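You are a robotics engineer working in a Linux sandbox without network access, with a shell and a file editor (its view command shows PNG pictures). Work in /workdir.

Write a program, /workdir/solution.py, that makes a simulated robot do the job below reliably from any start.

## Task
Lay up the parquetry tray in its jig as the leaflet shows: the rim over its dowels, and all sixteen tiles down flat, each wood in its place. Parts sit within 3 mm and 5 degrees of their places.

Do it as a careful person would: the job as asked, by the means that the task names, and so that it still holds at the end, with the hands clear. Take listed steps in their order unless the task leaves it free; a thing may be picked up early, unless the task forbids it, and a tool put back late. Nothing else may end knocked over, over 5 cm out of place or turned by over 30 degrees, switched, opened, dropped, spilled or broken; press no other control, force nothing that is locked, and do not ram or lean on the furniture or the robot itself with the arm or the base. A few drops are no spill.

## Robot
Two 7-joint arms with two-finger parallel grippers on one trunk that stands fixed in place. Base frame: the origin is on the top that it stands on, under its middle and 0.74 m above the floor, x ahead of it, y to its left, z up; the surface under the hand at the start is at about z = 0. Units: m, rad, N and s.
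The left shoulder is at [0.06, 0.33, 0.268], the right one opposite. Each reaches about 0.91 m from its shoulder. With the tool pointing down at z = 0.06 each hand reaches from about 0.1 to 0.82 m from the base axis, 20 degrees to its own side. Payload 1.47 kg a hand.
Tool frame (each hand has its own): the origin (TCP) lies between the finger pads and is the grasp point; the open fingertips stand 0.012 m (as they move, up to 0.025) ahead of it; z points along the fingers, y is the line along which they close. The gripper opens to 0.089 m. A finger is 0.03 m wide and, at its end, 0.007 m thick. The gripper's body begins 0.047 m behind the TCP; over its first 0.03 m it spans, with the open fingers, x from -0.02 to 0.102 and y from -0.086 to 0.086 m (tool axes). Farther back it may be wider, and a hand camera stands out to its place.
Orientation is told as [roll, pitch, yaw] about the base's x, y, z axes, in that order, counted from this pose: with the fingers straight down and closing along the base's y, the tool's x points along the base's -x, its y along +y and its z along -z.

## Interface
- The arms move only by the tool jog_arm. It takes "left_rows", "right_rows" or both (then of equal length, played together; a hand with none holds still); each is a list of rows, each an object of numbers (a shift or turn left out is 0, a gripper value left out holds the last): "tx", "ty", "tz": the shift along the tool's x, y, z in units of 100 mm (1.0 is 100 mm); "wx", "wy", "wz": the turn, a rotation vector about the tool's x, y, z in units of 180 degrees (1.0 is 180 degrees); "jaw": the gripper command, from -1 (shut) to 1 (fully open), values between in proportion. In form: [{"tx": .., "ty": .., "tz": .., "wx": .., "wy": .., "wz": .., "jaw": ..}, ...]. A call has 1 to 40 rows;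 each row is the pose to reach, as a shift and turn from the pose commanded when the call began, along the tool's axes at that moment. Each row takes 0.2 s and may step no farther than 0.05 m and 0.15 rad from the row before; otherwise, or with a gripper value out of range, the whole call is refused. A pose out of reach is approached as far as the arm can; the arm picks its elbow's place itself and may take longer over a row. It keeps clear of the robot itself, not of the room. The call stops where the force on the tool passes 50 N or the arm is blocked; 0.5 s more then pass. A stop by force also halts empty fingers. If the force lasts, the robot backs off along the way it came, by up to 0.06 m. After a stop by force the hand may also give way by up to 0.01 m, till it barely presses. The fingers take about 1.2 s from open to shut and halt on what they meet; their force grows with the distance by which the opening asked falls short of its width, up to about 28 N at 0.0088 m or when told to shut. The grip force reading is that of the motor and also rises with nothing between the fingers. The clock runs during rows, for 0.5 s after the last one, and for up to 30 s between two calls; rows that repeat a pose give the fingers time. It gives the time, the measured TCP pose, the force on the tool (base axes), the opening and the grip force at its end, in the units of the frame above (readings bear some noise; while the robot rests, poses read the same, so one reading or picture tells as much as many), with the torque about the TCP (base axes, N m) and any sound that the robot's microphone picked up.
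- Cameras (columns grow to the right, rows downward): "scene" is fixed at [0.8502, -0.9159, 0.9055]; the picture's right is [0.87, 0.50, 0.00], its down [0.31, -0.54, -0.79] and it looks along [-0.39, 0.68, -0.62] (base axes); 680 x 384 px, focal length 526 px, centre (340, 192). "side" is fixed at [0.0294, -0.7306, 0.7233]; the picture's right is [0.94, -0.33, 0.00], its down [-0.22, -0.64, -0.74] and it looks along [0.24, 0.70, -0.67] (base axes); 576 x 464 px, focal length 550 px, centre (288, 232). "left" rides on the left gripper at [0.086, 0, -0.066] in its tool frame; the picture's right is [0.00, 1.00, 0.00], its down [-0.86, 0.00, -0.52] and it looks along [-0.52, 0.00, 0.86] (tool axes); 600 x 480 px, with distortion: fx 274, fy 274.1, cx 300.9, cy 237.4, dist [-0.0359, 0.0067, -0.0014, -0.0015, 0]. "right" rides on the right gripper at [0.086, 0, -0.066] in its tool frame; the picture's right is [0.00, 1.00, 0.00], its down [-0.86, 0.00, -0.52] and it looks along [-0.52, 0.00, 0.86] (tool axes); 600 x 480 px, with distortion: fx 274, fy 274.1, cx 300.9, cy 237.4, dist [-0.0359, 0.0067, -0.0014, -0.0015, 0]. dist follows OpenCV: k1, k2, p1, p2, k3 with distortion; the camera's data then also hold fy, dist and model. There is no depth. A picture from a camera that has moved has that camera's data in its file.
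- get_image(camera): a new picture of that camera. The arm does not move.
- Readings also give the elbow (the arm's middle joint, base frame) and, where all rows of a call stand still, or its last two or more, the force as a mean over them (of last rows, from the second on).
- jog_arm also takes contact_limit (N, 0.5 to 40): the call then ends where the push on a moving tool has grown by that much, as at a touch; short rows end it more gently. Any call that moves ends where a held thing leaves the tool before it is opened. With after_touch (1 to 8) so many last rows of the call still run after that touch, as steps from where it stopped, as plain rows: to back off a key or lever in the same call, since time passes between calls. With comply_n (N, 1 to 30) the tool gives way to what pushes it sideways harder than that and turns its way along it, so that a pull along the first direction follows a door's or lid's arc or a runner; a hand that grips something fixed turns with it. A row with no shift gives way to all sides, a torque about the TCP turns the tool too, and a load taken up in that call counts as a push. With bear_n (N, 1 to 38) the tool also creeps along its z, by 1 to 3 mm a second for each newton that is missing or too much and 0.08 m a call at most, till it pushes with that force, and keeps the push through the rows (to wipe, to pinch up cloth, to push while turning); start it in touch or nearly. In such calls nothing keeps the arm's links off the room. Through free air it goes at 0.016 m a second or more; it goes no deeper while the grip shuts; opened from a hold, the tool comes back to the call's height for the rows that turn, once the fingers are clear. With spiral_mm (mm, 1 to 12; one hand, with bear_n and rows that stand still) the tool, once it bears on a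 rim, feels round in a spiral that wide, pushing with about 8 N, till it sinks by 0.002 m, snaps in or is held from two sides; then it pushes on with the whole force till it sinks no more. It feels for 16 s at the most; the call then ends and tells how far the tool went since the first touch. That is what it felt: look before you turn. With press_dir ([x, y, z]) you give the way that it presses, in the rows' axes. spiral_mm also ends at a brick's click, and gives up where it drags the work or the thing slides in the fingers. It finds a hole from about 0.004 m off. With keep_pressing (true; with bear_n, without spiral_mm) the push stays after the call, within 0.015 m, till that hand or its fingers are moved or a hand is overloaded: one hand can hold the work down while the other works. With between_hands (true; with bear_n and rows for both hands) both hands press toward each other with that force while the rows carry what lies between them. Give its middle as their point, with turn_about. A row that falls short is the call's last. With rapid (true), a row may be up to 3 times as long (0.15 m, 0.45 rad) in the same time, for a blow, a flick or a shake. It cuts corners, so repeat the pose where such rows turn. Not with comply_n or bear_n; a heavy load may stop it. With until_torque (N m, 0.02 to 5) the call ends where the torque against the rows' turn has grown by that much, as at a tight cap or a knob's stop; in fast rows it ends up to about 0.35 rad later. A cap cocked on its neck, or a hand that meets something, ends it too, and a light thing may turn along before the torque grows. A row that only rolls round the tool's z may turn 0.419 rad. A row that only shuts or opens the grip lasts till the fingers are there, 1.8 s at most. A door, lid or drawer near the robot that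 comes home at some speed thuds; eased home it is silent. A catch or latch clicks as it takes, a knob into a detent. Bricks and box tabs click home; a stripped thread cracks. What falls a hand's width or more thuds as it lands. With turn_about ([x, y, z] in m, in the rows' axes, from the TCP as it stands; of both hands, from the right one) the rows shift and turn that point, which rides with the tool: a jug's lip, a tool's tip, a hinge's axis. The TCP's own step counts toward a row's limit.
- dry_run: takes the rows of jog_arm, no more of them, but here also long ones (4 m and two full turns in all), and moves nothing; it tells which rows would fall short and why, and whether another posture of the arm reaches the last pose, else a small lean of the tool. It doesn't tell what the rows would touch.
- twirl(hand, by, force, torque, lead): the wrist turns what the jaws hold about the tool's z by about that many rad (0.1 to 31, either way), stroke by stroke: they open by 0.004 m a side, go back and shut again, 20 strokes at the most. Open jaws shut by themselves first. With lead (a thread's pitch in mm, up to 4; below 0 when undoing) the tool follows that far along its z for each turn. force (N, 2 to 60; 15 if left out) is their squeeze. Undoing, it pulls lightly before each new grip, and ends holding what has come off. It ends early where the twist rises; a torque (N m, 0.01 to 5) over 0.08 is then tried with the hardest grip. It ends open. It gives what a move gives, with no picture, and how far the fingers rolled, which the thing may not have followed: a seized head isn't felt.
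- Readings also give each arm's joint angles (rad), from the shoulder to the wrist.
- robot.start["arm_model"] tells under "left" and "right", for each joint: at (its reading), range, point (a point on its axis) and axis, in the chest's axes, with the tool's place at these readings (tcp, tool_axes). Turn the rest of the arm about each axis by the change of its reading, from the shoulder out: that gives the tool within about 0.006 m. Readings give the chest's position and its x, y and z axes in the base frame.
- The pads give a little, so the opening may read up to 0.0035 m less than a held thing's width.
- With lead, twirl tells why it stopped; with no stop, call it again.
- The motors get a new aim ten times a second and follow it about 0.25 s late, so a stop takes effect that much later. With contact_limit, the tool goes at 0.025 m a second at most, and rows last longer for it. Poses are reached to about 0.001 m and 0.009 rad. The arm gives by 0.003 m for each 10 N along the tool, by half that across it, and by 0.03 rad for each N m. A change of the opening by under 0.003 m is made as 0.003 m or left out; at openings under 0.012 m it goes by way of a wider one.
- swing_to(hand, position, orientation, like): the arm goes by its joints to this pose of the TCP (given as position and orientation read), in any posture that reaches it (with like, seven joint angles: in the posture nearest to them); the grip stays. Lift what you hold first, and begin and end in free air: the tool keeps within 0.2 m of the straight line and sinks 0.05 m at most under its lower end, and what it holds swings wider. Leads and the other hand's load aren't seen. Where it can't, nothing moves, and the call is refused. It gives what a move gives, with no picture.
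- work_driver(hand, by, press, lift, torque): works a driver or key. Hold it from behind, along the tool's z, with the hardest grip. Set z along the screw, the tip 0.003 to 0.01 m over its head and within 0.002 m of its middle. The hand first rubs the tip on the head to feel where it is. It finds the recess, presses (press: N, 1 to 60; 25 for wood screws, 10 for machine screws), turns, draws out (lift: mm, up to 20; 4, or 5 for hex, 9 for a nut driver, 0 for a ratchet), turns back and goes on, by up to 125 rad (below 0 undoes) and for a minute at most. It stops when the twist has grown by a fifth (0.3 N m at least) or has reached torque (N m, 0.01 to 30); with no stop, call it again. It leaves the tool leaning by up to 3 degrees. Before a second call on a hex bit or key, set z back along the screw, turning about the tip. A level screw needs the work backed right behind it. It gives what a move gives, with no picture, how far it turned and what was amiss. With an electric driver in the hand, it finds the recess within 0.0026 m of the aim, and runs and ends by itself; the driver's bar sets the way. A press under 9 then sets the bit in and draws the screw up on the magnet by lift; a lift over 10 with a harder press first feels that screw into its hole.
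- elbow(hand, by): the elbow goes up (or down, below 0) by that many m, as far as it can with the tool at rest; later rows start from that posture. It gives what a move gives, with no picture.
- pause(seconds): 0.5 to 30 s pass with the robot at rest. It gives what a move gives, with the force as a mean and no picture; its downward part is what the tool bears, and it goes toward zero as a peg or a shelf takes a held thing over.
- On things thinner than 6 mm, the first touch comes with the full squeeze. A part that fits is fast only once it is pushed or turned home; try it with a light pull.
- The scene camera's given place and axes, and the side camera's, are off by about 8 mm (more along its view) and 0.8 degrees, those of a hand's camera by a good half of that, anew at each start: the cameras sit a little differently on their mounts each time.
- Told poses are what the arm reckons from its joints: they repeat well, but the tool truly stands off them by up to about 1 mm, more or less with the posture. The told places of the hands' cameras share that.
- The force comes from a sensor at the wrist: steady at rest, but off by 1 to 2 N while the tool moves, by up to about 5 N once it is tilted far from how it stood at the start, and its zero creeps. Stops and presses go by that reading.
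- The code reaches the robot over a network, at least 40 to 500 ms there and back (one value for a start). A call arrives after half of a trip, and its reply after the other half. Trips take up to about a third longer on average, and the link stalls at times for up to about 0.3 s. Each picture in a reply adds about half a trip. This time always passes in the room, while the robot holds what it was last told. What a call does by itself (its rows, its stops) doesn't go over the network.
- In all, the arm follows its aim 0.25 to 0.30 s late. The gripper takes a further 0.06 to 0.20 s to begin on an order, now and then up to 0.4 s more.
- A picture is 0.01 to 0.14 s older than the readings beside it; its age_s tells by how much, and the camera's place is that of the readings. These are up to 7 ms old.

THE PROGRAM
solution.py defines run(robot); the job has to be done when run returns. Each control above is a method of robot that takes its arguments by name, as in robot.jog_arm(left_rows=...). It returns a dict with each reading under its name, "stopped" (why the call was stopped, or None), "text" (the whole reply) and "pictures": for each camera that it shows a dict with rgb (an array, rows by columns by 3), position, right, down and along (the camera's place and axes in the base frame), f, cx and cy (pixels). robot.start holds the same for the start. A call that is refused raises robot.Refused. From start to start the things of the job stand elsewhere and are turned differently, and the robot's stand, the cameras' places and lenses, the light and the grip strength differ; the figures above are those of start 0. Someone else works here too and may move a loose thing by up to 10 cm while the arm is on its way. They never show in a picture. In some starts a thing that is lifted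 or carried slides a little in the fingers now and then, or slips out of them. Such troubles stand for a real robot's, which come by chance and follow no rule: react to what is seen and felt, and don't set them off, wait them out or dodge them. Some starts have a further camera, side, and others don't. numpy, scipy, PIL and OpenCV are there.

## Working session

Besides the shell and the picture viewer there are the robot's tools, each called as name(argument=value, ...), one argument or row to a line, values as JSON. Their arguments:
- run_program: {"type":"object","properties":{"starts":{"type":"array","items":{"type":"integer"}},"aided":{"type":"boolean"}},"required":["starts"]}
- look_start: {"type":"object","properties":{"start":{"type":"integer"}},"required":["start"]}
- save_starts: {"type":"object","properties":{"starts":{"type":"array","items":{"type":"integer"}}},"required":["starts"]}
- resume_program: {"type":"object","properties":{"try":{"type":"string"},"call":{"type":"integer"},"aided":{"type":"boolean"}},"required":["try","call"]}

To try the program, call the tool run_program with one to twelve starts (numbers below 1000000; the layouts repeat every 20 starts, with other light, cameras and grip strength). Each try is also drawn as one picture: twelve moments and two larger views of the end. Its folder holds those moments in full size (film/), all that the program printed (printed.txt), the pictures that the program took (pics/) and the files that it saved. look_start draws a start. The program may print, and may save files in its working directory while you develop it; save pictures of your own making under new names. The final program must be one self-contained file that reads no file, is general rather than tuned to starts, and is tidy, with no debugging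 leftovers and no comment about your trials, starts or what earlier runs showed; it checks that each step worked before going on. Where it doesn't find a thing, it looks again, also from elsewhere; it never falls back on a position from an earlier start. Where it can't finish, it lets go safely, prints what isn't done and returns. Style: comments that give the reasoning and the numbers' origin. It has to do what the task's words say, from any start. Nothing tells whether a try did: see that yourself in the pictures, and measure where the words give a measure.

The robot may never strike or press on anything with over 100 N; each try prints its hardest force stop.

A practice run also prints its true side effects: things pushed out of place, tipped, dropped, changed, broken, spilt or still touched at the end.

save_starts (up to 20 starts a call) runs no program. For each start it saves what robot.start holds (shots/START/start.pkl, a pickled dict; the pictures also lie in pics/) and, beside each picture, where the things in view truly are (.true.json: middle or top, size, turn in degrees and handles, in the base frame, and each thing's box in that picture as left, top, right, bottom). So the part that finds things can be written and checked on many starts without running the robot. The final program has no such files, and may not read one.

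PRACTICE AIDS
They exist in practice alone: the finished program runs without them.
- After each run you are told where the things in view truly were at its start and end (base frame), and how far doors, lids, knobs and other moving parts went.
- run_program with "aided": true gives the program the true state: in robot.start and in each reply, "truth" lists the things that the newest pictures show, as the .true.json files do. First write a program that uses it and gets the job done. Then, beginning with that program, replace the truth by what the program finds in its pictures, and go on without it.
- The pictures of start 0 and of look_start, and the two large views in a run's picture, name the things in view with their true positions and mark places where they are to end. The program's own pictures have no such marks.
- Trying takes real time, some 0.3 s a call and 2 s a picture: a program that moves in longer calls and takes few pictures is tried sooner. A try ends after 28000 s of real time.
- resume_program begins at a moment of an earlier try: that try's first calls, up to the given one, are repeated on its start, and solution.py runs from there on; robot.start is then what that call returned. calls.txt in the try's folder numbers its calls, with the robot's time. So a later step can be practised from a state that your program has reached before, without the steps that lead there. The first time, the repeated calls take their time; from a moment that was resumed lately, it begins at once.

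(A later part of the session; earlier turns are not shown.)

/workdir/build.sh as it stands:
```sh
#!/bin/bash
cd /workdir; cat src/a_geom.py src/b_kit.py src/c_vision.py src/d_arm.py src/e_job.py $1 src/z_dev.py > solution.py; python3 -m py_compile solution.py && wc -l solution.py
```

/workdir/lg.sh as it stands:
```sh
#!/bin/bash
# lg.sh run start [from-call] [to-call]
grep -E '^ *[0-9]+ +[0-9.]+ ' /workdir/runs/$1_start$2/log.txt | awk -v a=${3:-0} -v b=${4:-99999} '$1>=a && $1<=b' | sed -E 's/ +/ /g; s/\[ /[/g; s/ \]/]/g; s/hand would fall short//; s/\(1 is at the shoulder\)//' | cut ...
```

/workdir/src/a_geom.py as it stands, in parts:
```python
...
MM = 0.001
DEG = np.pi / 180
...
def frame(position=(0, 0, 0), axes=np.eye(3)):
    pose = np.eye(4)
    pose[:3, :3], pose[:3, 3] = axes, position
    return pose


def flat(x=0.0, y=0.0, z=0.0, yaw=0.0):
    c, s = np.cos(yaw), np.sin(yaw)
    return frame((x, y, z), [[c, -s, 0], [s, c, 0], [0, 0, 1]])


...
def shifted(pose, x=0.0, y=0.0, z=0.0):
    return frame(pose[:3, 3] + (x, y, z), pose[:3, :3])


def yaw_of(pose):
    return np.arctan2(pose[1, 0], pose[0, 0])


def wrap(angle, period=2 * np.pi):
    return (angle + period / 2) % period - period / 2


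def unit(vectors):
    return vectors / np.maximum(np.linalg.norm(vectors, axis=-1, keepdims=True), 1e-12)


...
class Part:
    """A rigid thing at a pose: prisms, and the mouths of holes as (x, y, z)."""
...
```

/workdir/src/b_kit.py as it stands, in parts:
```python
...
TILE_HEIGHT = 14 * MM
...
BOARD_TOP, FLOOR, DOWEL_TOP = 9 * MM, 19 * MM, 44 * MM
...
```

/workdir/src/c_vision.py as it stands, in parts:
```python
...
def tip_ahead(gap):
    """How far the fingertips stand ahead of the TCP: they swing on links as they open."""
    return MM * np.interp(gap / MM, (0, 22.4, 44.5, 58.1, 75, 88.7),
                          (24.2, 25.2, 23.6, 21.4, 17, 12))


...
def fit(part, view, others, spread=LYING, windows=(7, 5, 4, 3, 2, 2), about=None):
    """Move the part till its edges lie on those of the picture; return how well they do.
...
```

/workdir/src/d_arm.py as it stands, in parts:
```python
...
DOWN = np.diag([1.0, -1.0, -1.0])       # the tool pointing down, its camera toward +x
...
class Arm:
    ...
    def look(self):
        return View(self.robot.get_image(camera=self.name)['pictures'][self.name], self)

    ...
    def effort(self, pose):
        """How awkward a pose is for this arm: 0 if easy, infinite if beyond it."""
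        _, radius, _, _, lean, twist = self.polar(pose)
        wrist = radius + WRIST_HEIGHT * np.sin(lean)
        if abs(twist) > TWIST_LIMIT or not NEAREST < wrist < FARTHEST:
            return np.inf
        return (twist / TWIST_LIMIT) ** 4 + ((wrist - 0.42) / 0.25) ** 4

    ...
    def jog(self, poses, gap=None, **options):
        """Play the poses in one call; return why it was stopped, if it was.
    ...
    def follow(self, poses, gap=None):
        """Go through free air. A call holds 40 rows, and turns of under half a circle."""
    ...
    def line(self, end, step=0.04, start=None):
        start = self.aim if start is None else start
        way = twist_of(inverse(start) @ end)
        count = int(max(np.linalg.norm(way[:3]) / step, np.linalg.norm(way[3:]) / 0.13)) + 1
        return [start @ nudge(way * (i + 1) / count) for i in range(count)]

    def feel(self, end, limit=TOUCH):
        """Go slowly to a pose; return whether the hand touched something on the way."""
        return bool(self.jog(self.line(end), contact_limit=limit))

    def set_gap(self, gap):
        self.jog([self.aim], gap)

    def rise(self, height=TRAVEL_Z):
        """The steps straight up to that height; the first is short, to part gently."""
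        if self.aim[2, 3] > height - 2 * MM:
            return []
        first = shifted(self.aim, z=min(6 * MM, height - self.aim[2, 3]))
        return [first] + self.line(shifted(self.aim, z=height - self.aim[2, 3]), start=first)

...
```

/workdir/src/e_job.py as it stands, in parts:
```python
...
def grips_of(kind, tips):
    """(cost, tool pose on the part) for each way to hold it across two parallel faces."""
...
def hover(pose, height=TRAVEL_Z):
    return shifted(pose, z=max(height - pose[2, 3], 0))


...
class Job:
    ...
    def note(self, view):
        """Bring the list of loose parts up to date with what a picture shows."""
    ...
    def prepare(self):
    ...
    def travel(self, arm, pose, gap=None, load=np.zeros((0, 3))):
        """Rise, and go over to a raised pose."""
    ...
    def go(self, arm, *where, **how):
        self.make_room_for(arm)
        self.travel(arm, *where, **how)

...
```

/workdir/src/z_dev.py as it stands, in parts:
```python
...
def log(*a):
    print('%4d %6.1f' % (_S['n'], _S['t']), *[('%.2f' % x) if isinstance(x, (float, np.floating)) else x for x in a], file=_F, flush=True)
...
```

View /workdir/pics/a.png

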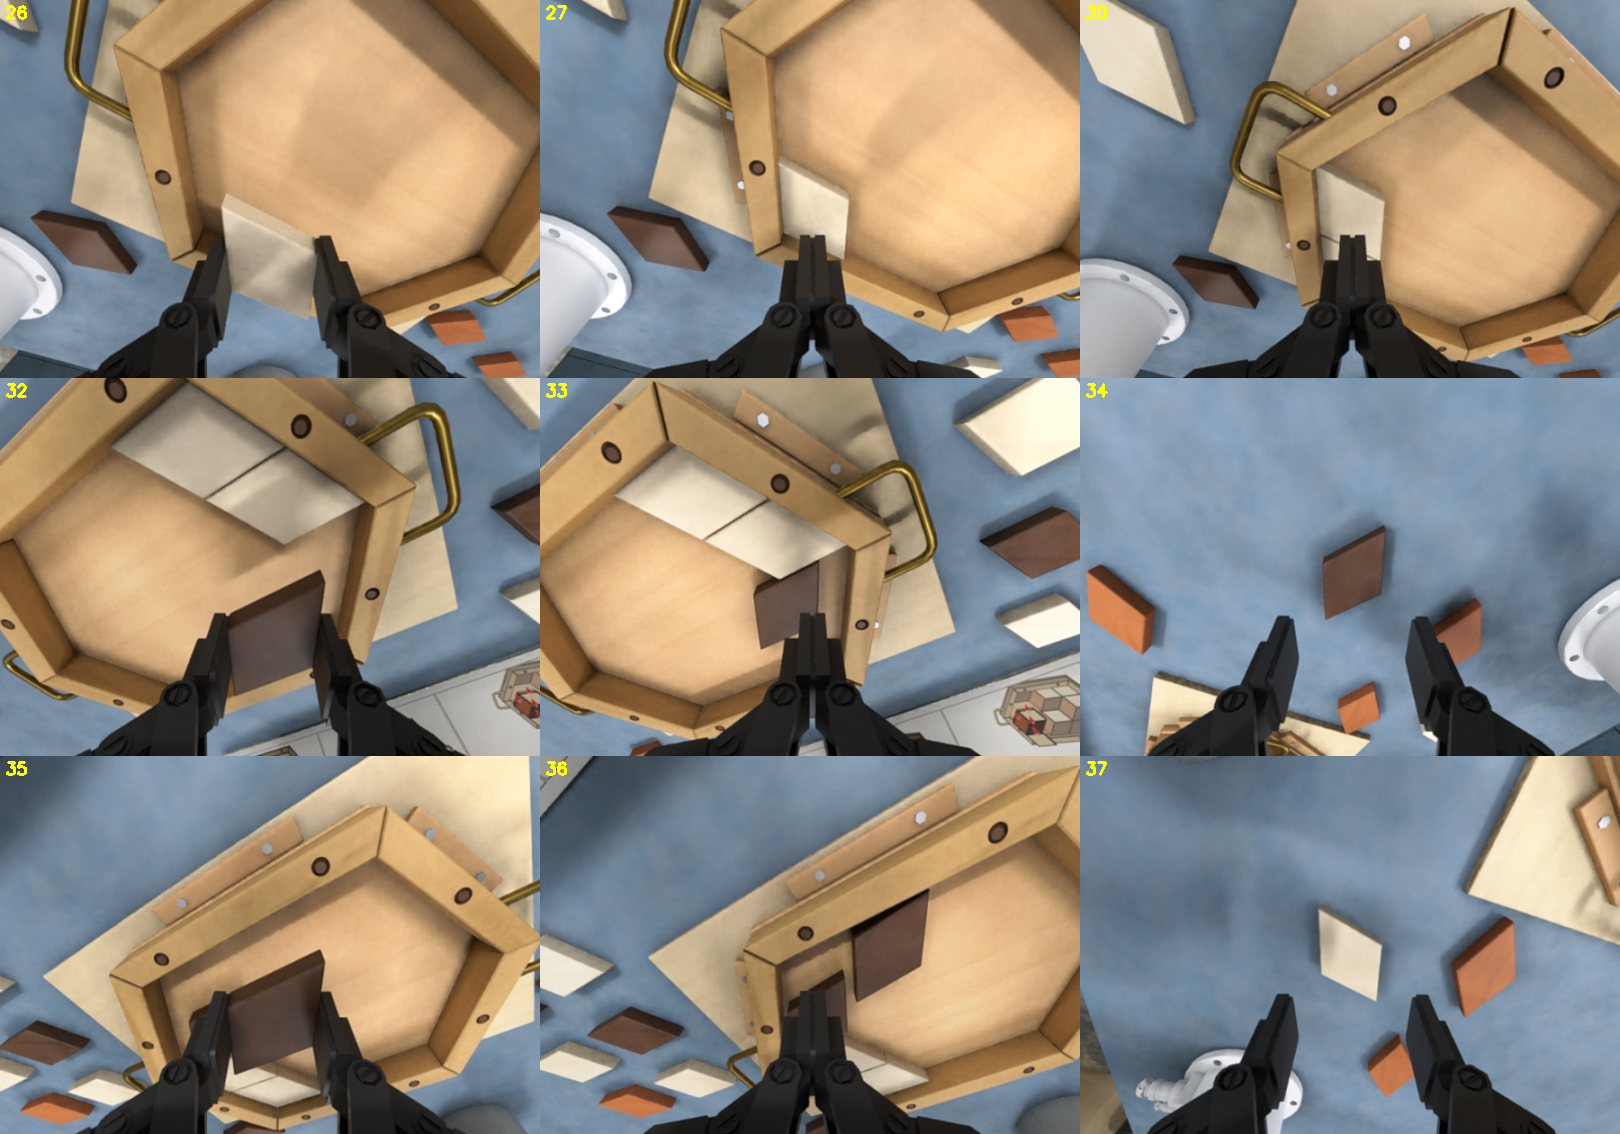

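```bash
cd /workdir && cat > rec.py <<'E'
import pickle,sys
def load(r,s,name='rec'):
    f=open(f'/workdir/runs/{r}_start{s}/{name}.pkl','rb'); R=[]
    try:
        while 1: R.append(pickle.load(f))
    except EOFError: pass
    return R
if __name__=='__main__':
    R=load(sys.argv[1],sys.argv[2])
    for i in range(int(sys.argv[3]),min(int(sys.argv[4])+1,len(R))):
        n,kw,rep=R[i]; h='left' if 'left_rows' in kw or kw.get('hand')=='left' else 'right'
        if n in('dry_run','get_image') or isinstance(rep,str): print(i,n,rep if isinstance(rep,str) else rep['text'][:100] if n=='dry_run' else ''); continue
        rows=kw.get(h+'_rows',[{}])
        print(i,n,h,len(rows),{k:round(v,3) for k,v in rows[-1].items() if abs(v)>2e-3},{k:v for k,v in kw.items() if 'rows' not in k and k!='press_dir'},rep[h+'_position'],rep[h+'_ft_force'],rep[h+'_finger_gap'],(rep['stopped'] or '')[:70], rep[h+'_joint angles'] if len(sys.argv)>5 else '')
E
python3 rec.py 008 0 166 172 j; cat > src/x_drag.py <<'E'

def _exp(self):
    self.prepare()
    arm = self.arms[0]
    tile = min((p for p in self.loose if p.wood == 'walnut'), key=lambda p: np.linalg.norm(p.pose[:2, 3] - (0.386, self.jig.pose[1, 3] + 0.24)))
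    grip = min((g for c, g in grips_of('tile', 2.5 * MM) if c == 0), key=lambda g: arm.effort(tile.pose @ g) + arm.effort(flat(0.31, 0.05, 0, yaw_of(tile.pose)) @ g))
    self.go(arm, hover(tile.pose @ grip), 0.057); tile.range = 9; self.note(arm.look())
    arm.follow(arm.line(shifted(tile.pose @ grip, z=0.02))); arm.feel(tile.pose @ grip); arm.set_gap(0.033)
    tile.pose = flat(*self.jig.pose[:2, 3], FLOOR, yaw_of(tile.pose))
    self.go(arm, hover(tile.pose @ grip)); arm.follow(arm.line(shifted(tile.pose @ grip, z=0.006))); arm.feel(shifted(tile.pose @ grip, z=-0.003)); arm.set_gap(0.05)
    arm.follow(arm.rise()); self.loose.remove(tile)
    def locate(guess):
        view = arm.look(); best = []
        for k in np.linspace(0, 1, 9):
            for yaw in (0, 0.2, -0.2):
                t = Part('tile', shifted(tile.pose, *(guess * k)) @ flat(yaw=yaw)); best.append((fit(t, view, [], windows=(10, 7, 5, 3, 2, 2)), t.pose))
        q, p = max(best, key=lambda b: b[0]); return q, p
    q, tile.pose = locate(np.zeros(3))
    sg = 1
    for bear, step, gap, ang, off in [(4, 8, 0, 0, 0), (4, 8, 0, 0, 0), (4, 8, 0, 90, 0), (4, 8, 0, 90, 0), (4, 3, 0, 0, 0), (4, 3, 0, 0, 0), (8, 8, 0, 0, 0), (8, 8, 0, 0, 0), (8, 8, 0, 90, 0), (8, 8, 0, 90, 0),
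                                      (14, 8, 0, 0, 0), (14, 8, 0, 0, 0), (8, 8, 16, 0, 0), (8, 8, 16, 0, 0), (8, 8, 0, 0, 5), (8, 8, 0, 0, -5), (8, 16, 0, 45, 0), (8, 16, 0, 45, 0), (2, 8, 0, 0, 0), (2, 8, 0, 0, 0)]:
        hd = yaw_of(tile.pose @ grip); way = sg * 0.035 * np.array([np.cos(hd + ang * DEG), np.sin(hd + ang * DEG), 0]); sg = -sg
        p = flat(*tile.pose[:2, 3], FLOOR + TILE_HEIGHT + tip_ahead(gap * MM), hd) @ frame((0, off * MM, 0), DOWN)
        arm.follow(arm.line(shifted(p, z=0.008)), gap * MM); arm.set_gap(gap * MM); arm.feel(shifted(p, z=-0.004), 3)
        a = arm.aim; arm.jog([a] * 3 + arm.line(shifted(a, *way), step * MM), bear_n=bear); f = arm.force.copy(); dz = arm.pose[2, 3] - p[2, 3]
        arm.follow(arm.rise() + arm.line(hover(arm.aim) @ flat(-0.03), start=hover(arm.aim)))
        q, new = locate(way); d = new[:3, 3] - tile.pose[:3, 3]
        log('DRAG', bear, step, gap, ang, off, 'q', q, 'lag', (way - d) @ unit(way) / MM, 'side', np.cross(unit(way), d)[2] / MM, 'turn', wrap(yaw_of(new) - yaw_of(tile.pose), np.pi) / DEG, 'F', f @ unit(way), f[2], 'dz', dz / MM)
        tile.pose = new
    # look at the fingers from the side
    other = self.arms[1]
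    self.travel(arm, flat(0.33, 0.06, 0.2, -90 * DEG) @ frame(axes=DOWN), 0.043)
    for k, (hd, x, y) in enumerate(((0, 0.22, -0.02),)):
        pass
    self.robot.get_image(camera='side'); self.robot.get_image(camera='scene')
Job.run = _exp
E
./build.sh src/x_drag.py
```

```text
166 dry_run every row is in reach
167 jog_arm right 18 {'tx': -0.689, 'ty': 3.827, 'tz': 0.017, 'wz': -0.75, 'jaw': 0.286} {} [0.1263, -0.1348, 0.0936] [-0.1, 0.3, -0.4] 0.0571  [0.796, -0.932, 0.611, 3.084, 0.588, 0.976, -1.011]
168 get_image 
169 jog_arm right 2 {'ty': -0.007, 'tz': 0.486, 'wz': 0.005} {} [0.126, -0.135, 0.0452] [-0.1, 0.2, -0.1] 0.0571  [0.995, -0.604, 0.422, 3.152, 0.426, 0.592, -0.833]
170 jog_arm right 1 {'tz': 0.199} {'contact_limit': 4.0} [0.1261, -0.1348, 0.0374] [-0.3, 0.3, -0.3] 0.0571  [0.997, -0.548, 0.429, 3.157, 0.436, 0.532, -0.836]
171 jog_arm right 1 {'jaw': -0.255} {} [0.1259, -0.1341, 0.0386] [-1.5, 0.2, 3.3] 0.0333  [0.997, -0.555, 0.429, 3.156, 0.435, 0.539, -0.836]
172 jog_arm right 1 {'jaw': 0.286} {} [0.1262, -0.1352, 0.0374] [-0.3, 0.5, -0.4] 0.0571  [0.995, -0.55, 0.428, 3.157, 0.435, 0.532, -0.838]
1301 solution.py
```

run_program(
  starts=[4],
)

```text
start 4: the program ran to its end; ended at 274 s after 177 calls; force stops 1, the hardest at 50 N; side effects: none; picture: runs/009_start4/film.png
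truly, at the start (base frame, m): rim rail middle [0.487, 0.107, 0.013], turned -111.0 degrees; rim end middle [0.221, -0.483, 0.013], turned -72.0 degrees; rim rail middle [0.477, -0.094, 0.013], turned -82.0 degrees; rim end middle [0.231, 0.463, 0.013], turned 89.0 degrees; maple tile middle [0.465, 0.242, 0.007], turned -121.0 degrees; maple tile middle [0.381, -0.229, 0.007], turned -78.0 degrees; maple tile middle [0.386, 0.334, 0.007], turned -120.0 degrees; maple tile middle [0.185, -0.233, 0.007], turned -68.0 degrees; maple tile middle [0.307, 0.242, 0.007], turned -120.0 degrees; maple tile middle [0.386, -0.334, 0.007], turned -57.0 degrees; walnut tile middle [0.127, 0.207, 0.007], turned -111.0 degrees; walnut tile middle [0.474, 0.366, 0.007], turned -153.0 degrees; walnut tile middle [0.166, 0.339, 0.007], turned -134.0 degrees; walnut tile middle [0.307, -0.339, 0.007], turned -65.0 degrees; walnut tile middle [0.551, -0.283, 0.007], turned -71.0 degrees; walnut tile middle [0.386, 0.242, 0.007], turned -119.0 degrees
truly, at the end (base frame, m): rim rail middle [0.487, 0.107, 0.013], turned -111.0 degrees; rim end middle [0.221, -0.483, 0.013], turned -72.0 degrees; rim rail middle [0.477, -0.094, 0.013], turned -82.0 degrees; rim end middle [0.231, 0.463, 0.013], turned 89.0 degrees; maple tile middle [0.465, 0.242, 0.007], turned -121.0 degrees; maple tile middle [0.381, -0.229, 0.007], turned -78.0 degrees; maple tile middle [0.386, 0.334, 0.007], turned -120.0 degrees; maple tile middle [0.185, -0.233, 0.007], turned -68.0 degrees; maple tile middle [0.307, 0.242, 0.007], turned -120.0 degrees; maple tile middle [0.386, -0.334, 0.007], turned -57.0 degrees; walnut tile middle [0.127, 0.207, 0.007], turned -111.0 degrees; walnut tile middle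 [0.474, 0.366, 0.007], turned -153.0 degrees; walnut tile middle [0.166, 0.339, 0.007], turned -134.0 degrees; walnut tile middle [0.307, -0.339, 0.007], turned -65.0 degrees; walnut tile middle [0.551, -0.283, 0.007], turned -71.0 degrees; walnut tile middle [0.327, -0.015, 0.026], turned -120.0 degrees
```

```bash
cd /workdir; X=' seen |PIC' ./lg.sh 009 4 33 | cut -c1-200 | head -80; ls runs; wc -l src/*
```

```text
 49 106.9 DRAG 4 8 0 0 0 q 1.00 lag 25.43 side 1.79 turn 0.27 F -2.31 4.00 dz 0.20
 55 114.7 DRAG 4 8 0 0 0 q 1.00 lag 24.56 side -1.70 turn -0.28 F -1.99 4.80 dz 0.10
 61 122.8 DRAG 4 8 0 90 0 q 0.96 lag 28.19 side -2.36 turn 3.34 F -0.70 -0.10 dz -0.80
 67 130.8 DRAG 4 8 0 90 0 q 1.00 lag 25.62 side 2.06 turn 1.45 F 1.18 6.00 dz 0.10
 73 140.2 DRAG 4 3 0 0 0 q 1.00 lag 7.42 side 0.16 turn 0.02 F -1.89 3.50 dz 0.20
 79 149.4 DRAG 4 3 0 0 0 q 0.98 lag 9.82 side -2.24 turn -0.21 F -2.01 4.40 dz 0.40
 86 158.6 DRAG 8 8 0 0 0 q 1.00 lag 25.38 side 1.51 turn -0.03 F -4.40 8.80 dz 0.00
 93 167.3 DRAG 8 8 0 0 0 q 1.00 lag 24.94 side -1.39 turn -0.76 F -2.98 7.10 dz 0.20
 100 176.6 DRAG 8 8 0 90 0 q 1.00 lag 18.87 side -1.96 turn 0.11 F -3.56 9.20 dz 0.20
 107 185.7 DRAG 8 8 0 90 0 q 1.00 lag 20.87 side 2.19 turn 0.66 F -3.07 7.70 dz 0.30
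 114 194.7 DRAG 14 8 0 0 0 q 1.00 lag 22.89 side 1.60 turn -0.28 F -5.78 13.20 dz 0.40
 121 203.7 DRAG 14 8 0 0 0 q 1.00 lag 24.06 side -2.27 turn -0.14 F -4.63 11.80 dz 0.20
 128 213.1 DRAG 8 8 16 0 0 q 1.00 lag 20.08 side 0.37 turn -0.33 F -4.19 8.40 dz 0.29
 132 219.4 STOPPED stopped in row 8 (left hand): the force on the tool passed its limit at 50 N (the readings are from after the stop); the commanded 
 134 220.8 DRAG 8 8 16 0 0 q 1.00 lag 28.68 side -0.07 turn -0.62 F 1.03 -0.10 dz 0.39
 141 229.8 DRAG 8 8 0 0 5 q 0.98 lag 23.18 side 1.02 turn -0.42 F -4.16 9.20 dz 0.50
 148 238.6 DRAG 8 8 0 0 -5 q 1.00 lag 20.88 side -1.53 turn -0.68 F -3.80 8.40 dz 0.10
 155 247.2 DRAG 8 16 0 45 0 q 0.96 lag 27.23 side 0.48 turn -1.31 F -4.40 8.60 dz 0.20
 162 255.6 DRAG 8 16 0 45 0 q 1.00 lag 24.90 side 0.24 turn -1.14 F -2.89 7.80 dz 0.20
 168 263.6 DRAG 2 8 0 0 0 q 1.00 lag 26.40 side 0.89 turn -0.58 F -1.30 2.60 dz 0.20
 174 271.4 DRAG 2 8 0 0 0 q 1.00 lag 26.19 side -1.01 turn 0.08 F -1.40 2.50 dz 0.30
002_start4
003_start4
004_start0
004_start14
004_start4
004_start6
005_start4
006_start4
007_start0
007_start4
007_start7
008_start0
008_start7
009_start4
  171 src/a_geom.py
   99 src/b_kit.py
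  249 src/c_vision.py
  172 src/d_arm.py
  533 src/e_job.py
   36 src/x_drag.py
   41 src/z_dev.py
 1301 total
```

```bash
cd /workdir; cat src/x_drag.py; cat src/a_geom.py src/b_kit.py
```

```text
def _exp(self):
    self.prepare()
    arm = self.arms[0]
    tile = min((p for p in self.loose if p.wood == 'walnut'), key=lambda p: np.linalg.norm(p.pose[:2, 3] - (0.386, self.jig.pose[1, 3] + 0.24)))
    grip = min((g for c, g in grips_of('tile', 2.5 * MM) if c == 0), key=lambda g: arm.effort(tile.pose @ g) + arm.effort(flat(0.31, 0.05, 0, yaw_of(tile.pose)) @ g))
    self.go(arm, hover(tile.pose @ grip), 0.057); tile.range = 9; self.note(arm.look())
    arm.follow(arm.line(shifted(tile.pose @ grip, z=0.02))); arm.feel(tile.pose @ grip); arm.set_gap(0.033)
    tile.pose = flat(*self.jig.pose[:2, 3], FLOOR, yaw_of(tile.pose))
    self.go(arm, hover(tile.pose @ grip)); arm.follow(arm.line(shifted(tile.pose @ grip, z=0.006))); arm.feel(shifted(tile.pose @ grip, z=-0.003)); arm.set_gap(0.05)
    arm.follow(arm.rise()); self.loose.remove(tile)
    def locate(guess):
        view = arm.look(); best = []
        for k in np.linspace(0, 1, 9):
            for yaw in (0, 0.2, -0.2):
                t = Part('tile', shifted(tile.pose, *(guess * k)) @ flat(yaw=yaw)); best.append((fit(t, view, [], windows=(10, 7, 5, 3, 2, 2)), t.pose))
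        q, p = max(best, key=lambda b: b[0]); return q, p
    q, tile.pose = locate(np.zeros(3))
    sg = 1
    for bear, step, gap, ang, off in [(4, 8, 0, 0, 0), (4, 8, 0, 0, 0), (4, 8, 0, 90, 0), (4, 8, 0, 90, 0), (4, 3, 0, 0, 0), (4, 3, 0, 0, 0), (8, 8, 0, 0, 0), (8, 8, 0, 0, 0), (8, 8, 0, 90, 0), (8, 8, 0, 90, 0),
                                      (14, 8, 0, 0, 0), (14, 8, 0, 0, 0), (8, 8, 16, 0, 0), (8, 8, 16, 0, 0), (8, 8, 0, 0, 5), (8, 8, 0, 0, -5), (8, 16, 0, 45, 0), (8, 16, 0, 45, 0), (2, 8, 0, 0, 0), (2, 8, 0, 0, 0)]:
        hd = yaw_of(tile.pose @ grip); way = sg * 0.035 * np.array([np.cos(hd + ang * DEG), np.sin(hd + ang * DEG), 0]); sg = -sg
        p = flat(*tile.pose[:2, 3], FLOOR + TILE_HEIGHT + tip_ahead(gap * MM), hd) @ frame((0, off * MM, 0), DOWN)
        arm.follow(arm.line(shifted(p, z=0.008)), gap * MM); arm.set_gap(gap * MM); arm.feel(shifted(p, z=-0.004), 3)
        a = arm.aim; arm.jog([a] * 3 + arm.line(shifted(a, *way), step * MM), bear_n=bear); f = arm.force.copy(); dz = arm.pose[2, 3] - p[2, 3]
        arm.follow(arm.rise() + arm.line(hover(arm.aim) @ flat(-0.03), start=hover(arm.aim)))
        q, new = locate(way); d = new[:3, 3] - tile.pose[:3, 3]
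        log('DRAG', bear, step, gap, ang, off, 'q', q, 'lag', (way - d) @ unit(way) / MM, 'side', np.cross(unit(way), d)[2] / MM, 'turn', wrap(yaw_of(new) - yaw_of(tile.pose), np.pi) / DEG, 'F', f @ unit(way), f[2], 'dz', dz / MM)
        tile.pose = new
    # look at the fingers from the side
    other = self.arms[1]
    self.travel(arm, flat(0.33, 0.06, 0.2, -90 * DEG) @ frame(axes=DOWN), 0.043)
    for k, (hd, x, y) in enumerate(((0, 0.22, -0.02),)):
        pass
    self.robot.get_image(camera='side'); self.robot.get_image(camera='scene')
Job.run = _exp
"""Lay up the parquetry tray: two rails and two ends over the dowels, then sixteen tiles.

Units are metres, radians and newtons; a pose is a 4 x 4 matrix in the base frame.
"""
import itertools

import cv2
import numpy as np
from scipy.spatial.transform import Rotation

# ------------------------------------------------------------------------------ geometry

MM = 0.001
DEG = np.pi / 180
SIN60 = np.sqrt(3) / 2
UP = np.array([0.0, 0.0, 1.0])


def frame(position=(0, 0, 0), axes=np.eye(3)):
    pose = np.eye(4)
    pose[:3, :3], pose[:3, 3] = axes, position
    return pose


def flat(x=0.0, y=0.0, z=0.0, yaw=0.0):
    c, s = np.cos(yaw), np.sin(yaw)
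    return frame((x, y, z), [[c, -s, 0], [s, c, 0], [0, 0, 1]])


def nudge(twist):
    """The pose for a shift and a rotation vector."""
    return frame(twist[:3], cv2.Rodrigues(np.array(twist[3:], float))[0])


def twist_of(pose):
    return np.r_[pose[:3, 3], Rotation.from_matrix(pose[:3, :3]).as_rotvec()]


def inverse(pose):
    return frame(-pose[:3, :3].T @ pose[:3, 3], pose[:3, :3].T)


def apply(pose, points):
    return np.asarray(points) @ pose[:3, :3].T + pose[:3, 3]


def shifted(pose, x=0.0, y=0.0, z=0.0):
    return frame(pose[:3, 3] + (x, y, z), pose[:3, :3])


def yaw_of(pose):
    return np.arctan2(pose[1, 0], pose[0, 0])


def wrap(angle, period=2 * np.pi):
    return (angle + period / 2) % period - period / 2


def unit(vectors):
    return vectors / np.maximum(np.linalg.norm(vectors, axis=-1, keepdims=True), 1e-12)


def apart(a, b):
    """The level distance between two poses."""
    return np.linalg.norm(a[:2, 3] - b[:2, 3])


def box(x0, x1, y0, y1):
    return [(x0, y0), (x1, y0), (x1, y1), (x0, y1)]


def circle(centre, radius, count=16):
    angles = np.arange(count) * 2 * np.pi / count
    return np.add(centre, radius * np.c_[np.cos(angles), np.sin(angles)])


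class Prism:
    """A convex outline drawn out from z0 to z1, with its edges rounded."""

    def __init__(self, outline, z0, z1, rounding=0.5 * MM, joint=None, foot=True):
        """`joint` numbers a side that lies against another prism and so shows no edge.
        Without `foot`, the lower edges are hidden or too faint to be used."""
        self.outline, self.top, self.rounding = np.array(outline, float), z1, rounding
        count = len(self.outline)
        along = unit(np.roll(self.outline, -1, 0) - self.outline)
        out = np.c_[along[:, 1], -along[:, 0], np.zeros(count)]
        out *= np.sign(cv2.contourArea(self.outline.astype(np.float32), True))
        self.normals = np.vstack([out, UP, -UP])
        self.offsets = np.r_[(out[:, :2] * self.outline).sum(1), z1, -z0]
        before = np.roll(out, 1, 0)
        core = np.c_[self.outline, np.zeros(count)]
        core -= rounding * (out + before) / (1 + (out * before).sum(1, keepdims=True))
        high, low = core + (z1 - rounding) * UP, core + (z0 + rounding) * UP
        edges = []
        for i in range(count):
            j = (i + 1) % count
            if i != joint:
                edges.append((high[i], high[j], out[i], UP, count < 16))
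                if foot:
                    edges.append((low[i], low[j], out[i], -UP, False))
                if j != joint and (foot or count == 16):
                    edges.append((low[j], high[j], out[i], out[j], False))
        self.start, self.end, self.face_a, self.face_b, self.crease = map(np.array, zip(*edges))

    def distance(self, points):
        """How far points lie outside (a lower bound; below zero inside)."""
        return (points @ self.normals.T - self.offsets).max(-1)

    def hides(self, eye, points, grow):
        """Whether the lines of sight pass through the prism, grown sideways. Its top is
        taken as 2 mm lower, so that it hides no edge that lies level with it."""
        offsets = self.offsets + np.r_[np.full(len(self.outline), grow), -2 * MM, 0]
        rate = (points - eye) @ self.normals.T
        reach = (offsets - self.normals @ eye) / np.where(rate == 0, 1e-12, rate)
        enter = np.where(rate < 0, reach, 0).max(1)
        return enter < np.minimum(np.where(rate >= 0, reach, 1).min(1), 1)

    def edge_points(self, eye, spacing):
        """Points, tangents and weights along the edges that show from the eye, `spacing`
        rad apart. A rounded crease shows less sharply than an outline, and counts half."""
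        sight = unit(eye - self.start)
        a, b = (sight * self.face_a).sum(1), (sight * self.face_b).sum(1)
        outline = (a > 0) != (b > 0)
        counts = np.linalg.norm(sight - unit(eye - self.end), axis=1) / spacing
        # Long edges get ten points at most, so that a part's short ends count as well.
        counts = np.clip(counts.astype(int), len(self.outline) == 16, 10)
        counts *= outline | (self.crease & (np.minimum(a, b) > 0.1))
        index = np.repeat(np.arange(len(counts)), counts)
        share = np.concatenate([(np.arange(n) + 0.75) / (n + 0.5) for n in counts])
        span = (self.end - self.start)[index]
        points = self.start[index] + span * share[:, None]
        middle = unit(self.face_a + self.face_b)[index]
        grazed = unit(np.cross(span, points - eye))
        grazed *= np.sign((grazed * middle).sum(1, keepdims=True))
        points += self.rounding * np.where(outline[index, None], grazed, middle)
        return points, unit(span), np.where(outline[index], 1.0, 0.5)


class Part:
    """A rigid thing at a pose: prisms, and the mouths of holes as (x, y, z)."""

    def __init__(self, kind, pose, wood=None):
        self.kind, self.pose, self.wood = kind, pose, wood
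        self.prisms, self.holes = SHAPES[kind], HOLES.get(kind, ())

    def distance(self, points):
        points = apply(inverse(self.pose), points)
        return min(prism.distance(points).min() for prism in self.prisms)

    def hides(self, eye, points, grow=1 * MM):
        back = inverse(self.pose)
        eye, points = apply(back, eye), apply(back, points)
        return np.any([prism.hides(eye, points, grow) for prism in self.prisms], axis=0)

    def edge_points(self, eye, spacing):
        eye, found = apply(inverse(self.pose), eye), []
        for prism in self.prisms:
            points, tangents, weights = prism.edge_points(eye, spacing)
            for other in self.prisms:
                if other is not prism and len(points):
                    weights = weights * ~other.hides(eye, points, 1 * MM)
            found.append((points, tangents, weights))
        for hole in self.holes:
            ring = np.c_[circle((0, 0), 1), np.zeros(16)]
            found.append((hole + HOLE_RADIUS * ring, np.cross(UP, ring), np.ones(16)))
        points, tangents, weights = map(np.concatenate, zip(*found))
        shown = weights > 0
        return (apply(self.pose, points[shown]), tangents[shown] @ self.pose[:3, :3].T,
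                weights[shown])


# ------------------------------------------------------------------------------- the kit
# Sizes are those of the parts as the hand cameras measure them. The tray is a hexagon on a
# triangular lattice of 50 mm, whose rows lie 43.3 mm apart; the tiles are 0.3 mm smaller.

PITCH = 50 * MM
ROW = PITCH * SIN60
TILE_SIDE = 49.7 * MM
TILE_WIDTH = TILE_SIDE * SIN60
TILE_HEIGHT = 14 * MM
RIM_WIDTH, RIM_HEIGHT = 18 * MM, 26 * MM
MITRE = RIM_WIDTH / np.sqrt(3)
BOARD_TOP, FLOOR, DOWEL_TOP = 9 * MM, 19 * MM, 44 * MM
HOLE_RADIUS = 4.4 * MM
RAIL_HALF, LEG = 85.25 * MM, 120.8 * MM

# The jig's x points away from the robot and its y along the tray. A rail's x runs along it
# and its y to the inner side. An end's origin is its outer corner, its x points outward.
RAIL_AT, END_AT = 95.85 * MM, 146.2 * MM
DOWELS = [(i * x, j * y) for x, y in ((RAIL_AT, 50 * MM), (47.8 * MM, 108.15 * MM))
          for i in (1, -1) for j in (1, -1)]


def leg_point(side, along, inward):
    return along * np.array([-0.5, side * SIN60]) + inward * np.array([-SIN60, -side * 0.5])


HANDLE = [(-20 * MM, -37 * MM), (21 * MM, -31 * MM), (21 * MM, 31 * MM), (-20 * MM, 37 * MM)]
SHAPES = {
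    'jig': [Prism(box(-0.125, 0.125, -0.17, 0.17), 0, BOARD_TOP),
            Prism(MM * np.array([(0, -147.4), (106.2, -86.1), (106.2, 86.1), (0, 147.4),
                                 (-106.2, 86.1), (-106.2, -86.1)]), BOARD_TOP, FLOOR, foot=False)]
           + [Prism(circle(at, 4 * MM), FLOOR, DOWEL_TOP, 1 * MM, foot=False) for at in DOWELS],
    'tile': [Prism(TILE_SIDE * np.array([(SIN60, 0), (0, 0.5), (-SIN60, 0), (0, -0.5)]),
                   0, TILE_HEIGHT, 1 * MM)],
    'rail': [Prism([(-RAIL_HALF, -RIM_WIDTH / 2), (RAIL_HALF, -RIM_WIDTH / 2),
                    (RAIL_HALF - MITRE, RIM_WIDTH / 2), (MITRE - RAIL_HALF, RIM_WIDTH / 2)],
                   0, RIM_HEIGHT)],
    'end': [Prism([leg_point(side, 0, 0), leg_point(side, LEG, 0),
                   leg_point(side, LEG - MITRE, RIM_WIDTH), leg_point(side, MITRE, RIM_WIDTH)],
                  0, RIM_HEIGHT, joint=3) for side in (1, -1)],
}
HOLES = {'rail': [np.array([side * 50 * MM, 0, RIM_HEIGHT]) for side in (1, -1)],
         'end': [np.r_[leg_point(side, LEG / 2, RIM_WIDTH / 2), RIM_HEIGHT] for side in (1, -1)]}

# The leaflet stands like a tent: 425 mm wide, its face leaning back by 30 degrees to a ridge
# 270 mm high. The prism lies on its side, with its origin in the middle of the front foot.
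LEAFLET_HALF = 0.213
SHAPES['leaflet'] = [Prism([(0, 0), (0.3, 0), (0.15, 0.27)], -LEAFLET_HALF, LEAFLET_HALF)]
ON_ITS_SIDE = nudge([0, 0, 0, 90 * DEG, 0, 0])


RIM_PLACES = [('rail', flat(RAIL_AT, 0, FLOOR, 90 * DEG)),
              ('rail', flat(-RAIL_AT, 0, FLOOR, -90 * DEG)),
              ('end', flat(0, END_AT, FLOOR, 90 * DEG)),
              ('end', flat(0, -END_AT, FLOOR, -90 * DEG))]

# The pattern, as the leaflet's view from above has it, four tiles to each of its steps 4 to 7.
# Each line: the wood; the tile's middle, in pitches to the right and rows up; the wall that it
# slides home along, as the direction out along that wall and the direction into it (degrees
# on the leaflet, 0 to the right and 90 up); and how far out it has to meet that wall (mm).
# Tiles that end between two walls are fed in from a whole side's length away. The last two
# have no room to slide, and go straight down.
PATTERN = [
    ('maple', -1.25, -1.5, 0, 270, 5), ('maple', -1.75, -0.5, 0, 270, 5),
    ('walnut', -1.75, 0.5, 0, 270, 5), ('walnut', -1.25, 1.5, 0, 90, 56),
    ('maple', -0.25, -1.5, 0, 270, 5), ('cherry', -1, 0, 60, 150, 5),
    ('walnut', -0.25, -0.5, 0, 270, 5), ('maple', -0.25, 0.5, 0, 270, 5),
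    ('walnut', -0.25, 1.5, 0, 90, 56), ('cherry', 0.5, 1, 300, 210, 5),
    ('cherry', 0.5, -1, 60, 150, 5), ('walnut', 1.25, -1.5, 60, 330, 50),
    ('maple', 1.25, 1.5, 300, 30, 50), ('cherry', 2, 0, 240, 330, 2),
    ('maple', 1.25, -0.5, 120, 30, 0), ('walnut', 1.25, 0.5, 0, 90, 0),
]
# All tiles of one wood lie alike: the direction of their long diagonal on the leaflet.
GRAIN = {'walnut': 30, 'cherry': 90, 'maple': 150}


def direction(degrees):
    """A direction on the leaflet in the jig's frame: the leaflet's right is the jig's -y."""
    return np.array([np.sin(degrees * DEG), -np.cos(degrees * DEG), 0])


class Place:
    """Where a part belongs, in the jig's frame, and the way by which a tile slides there."""

    def __init__(self, kind, pose, wood=None, out=None, into=None, lead=0.0):
        self.kind, self.pose, self.wood = kind, pose, wood
        self.out, self.into, self.lead = out, into, lead

    def __str__(self):
        x, y = self.pose[:2, 3] / MM
        return f'{self.wood or "rim"} {self.kind} at ({x:.0f}, {y:.0f}) mm in the jig'


PLACES = [Place(kind, pose) for kind, pose in RIM_PLACES] + [
    Place('tile', flat(up * ROW, -right * PITCH, FLOOR, (GRAIN[wood] - 90) * DEG), wood,
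          direction(out), direction(into), lead * MM)
    for wood, right, up, out, into, lead in PATTERN]
```

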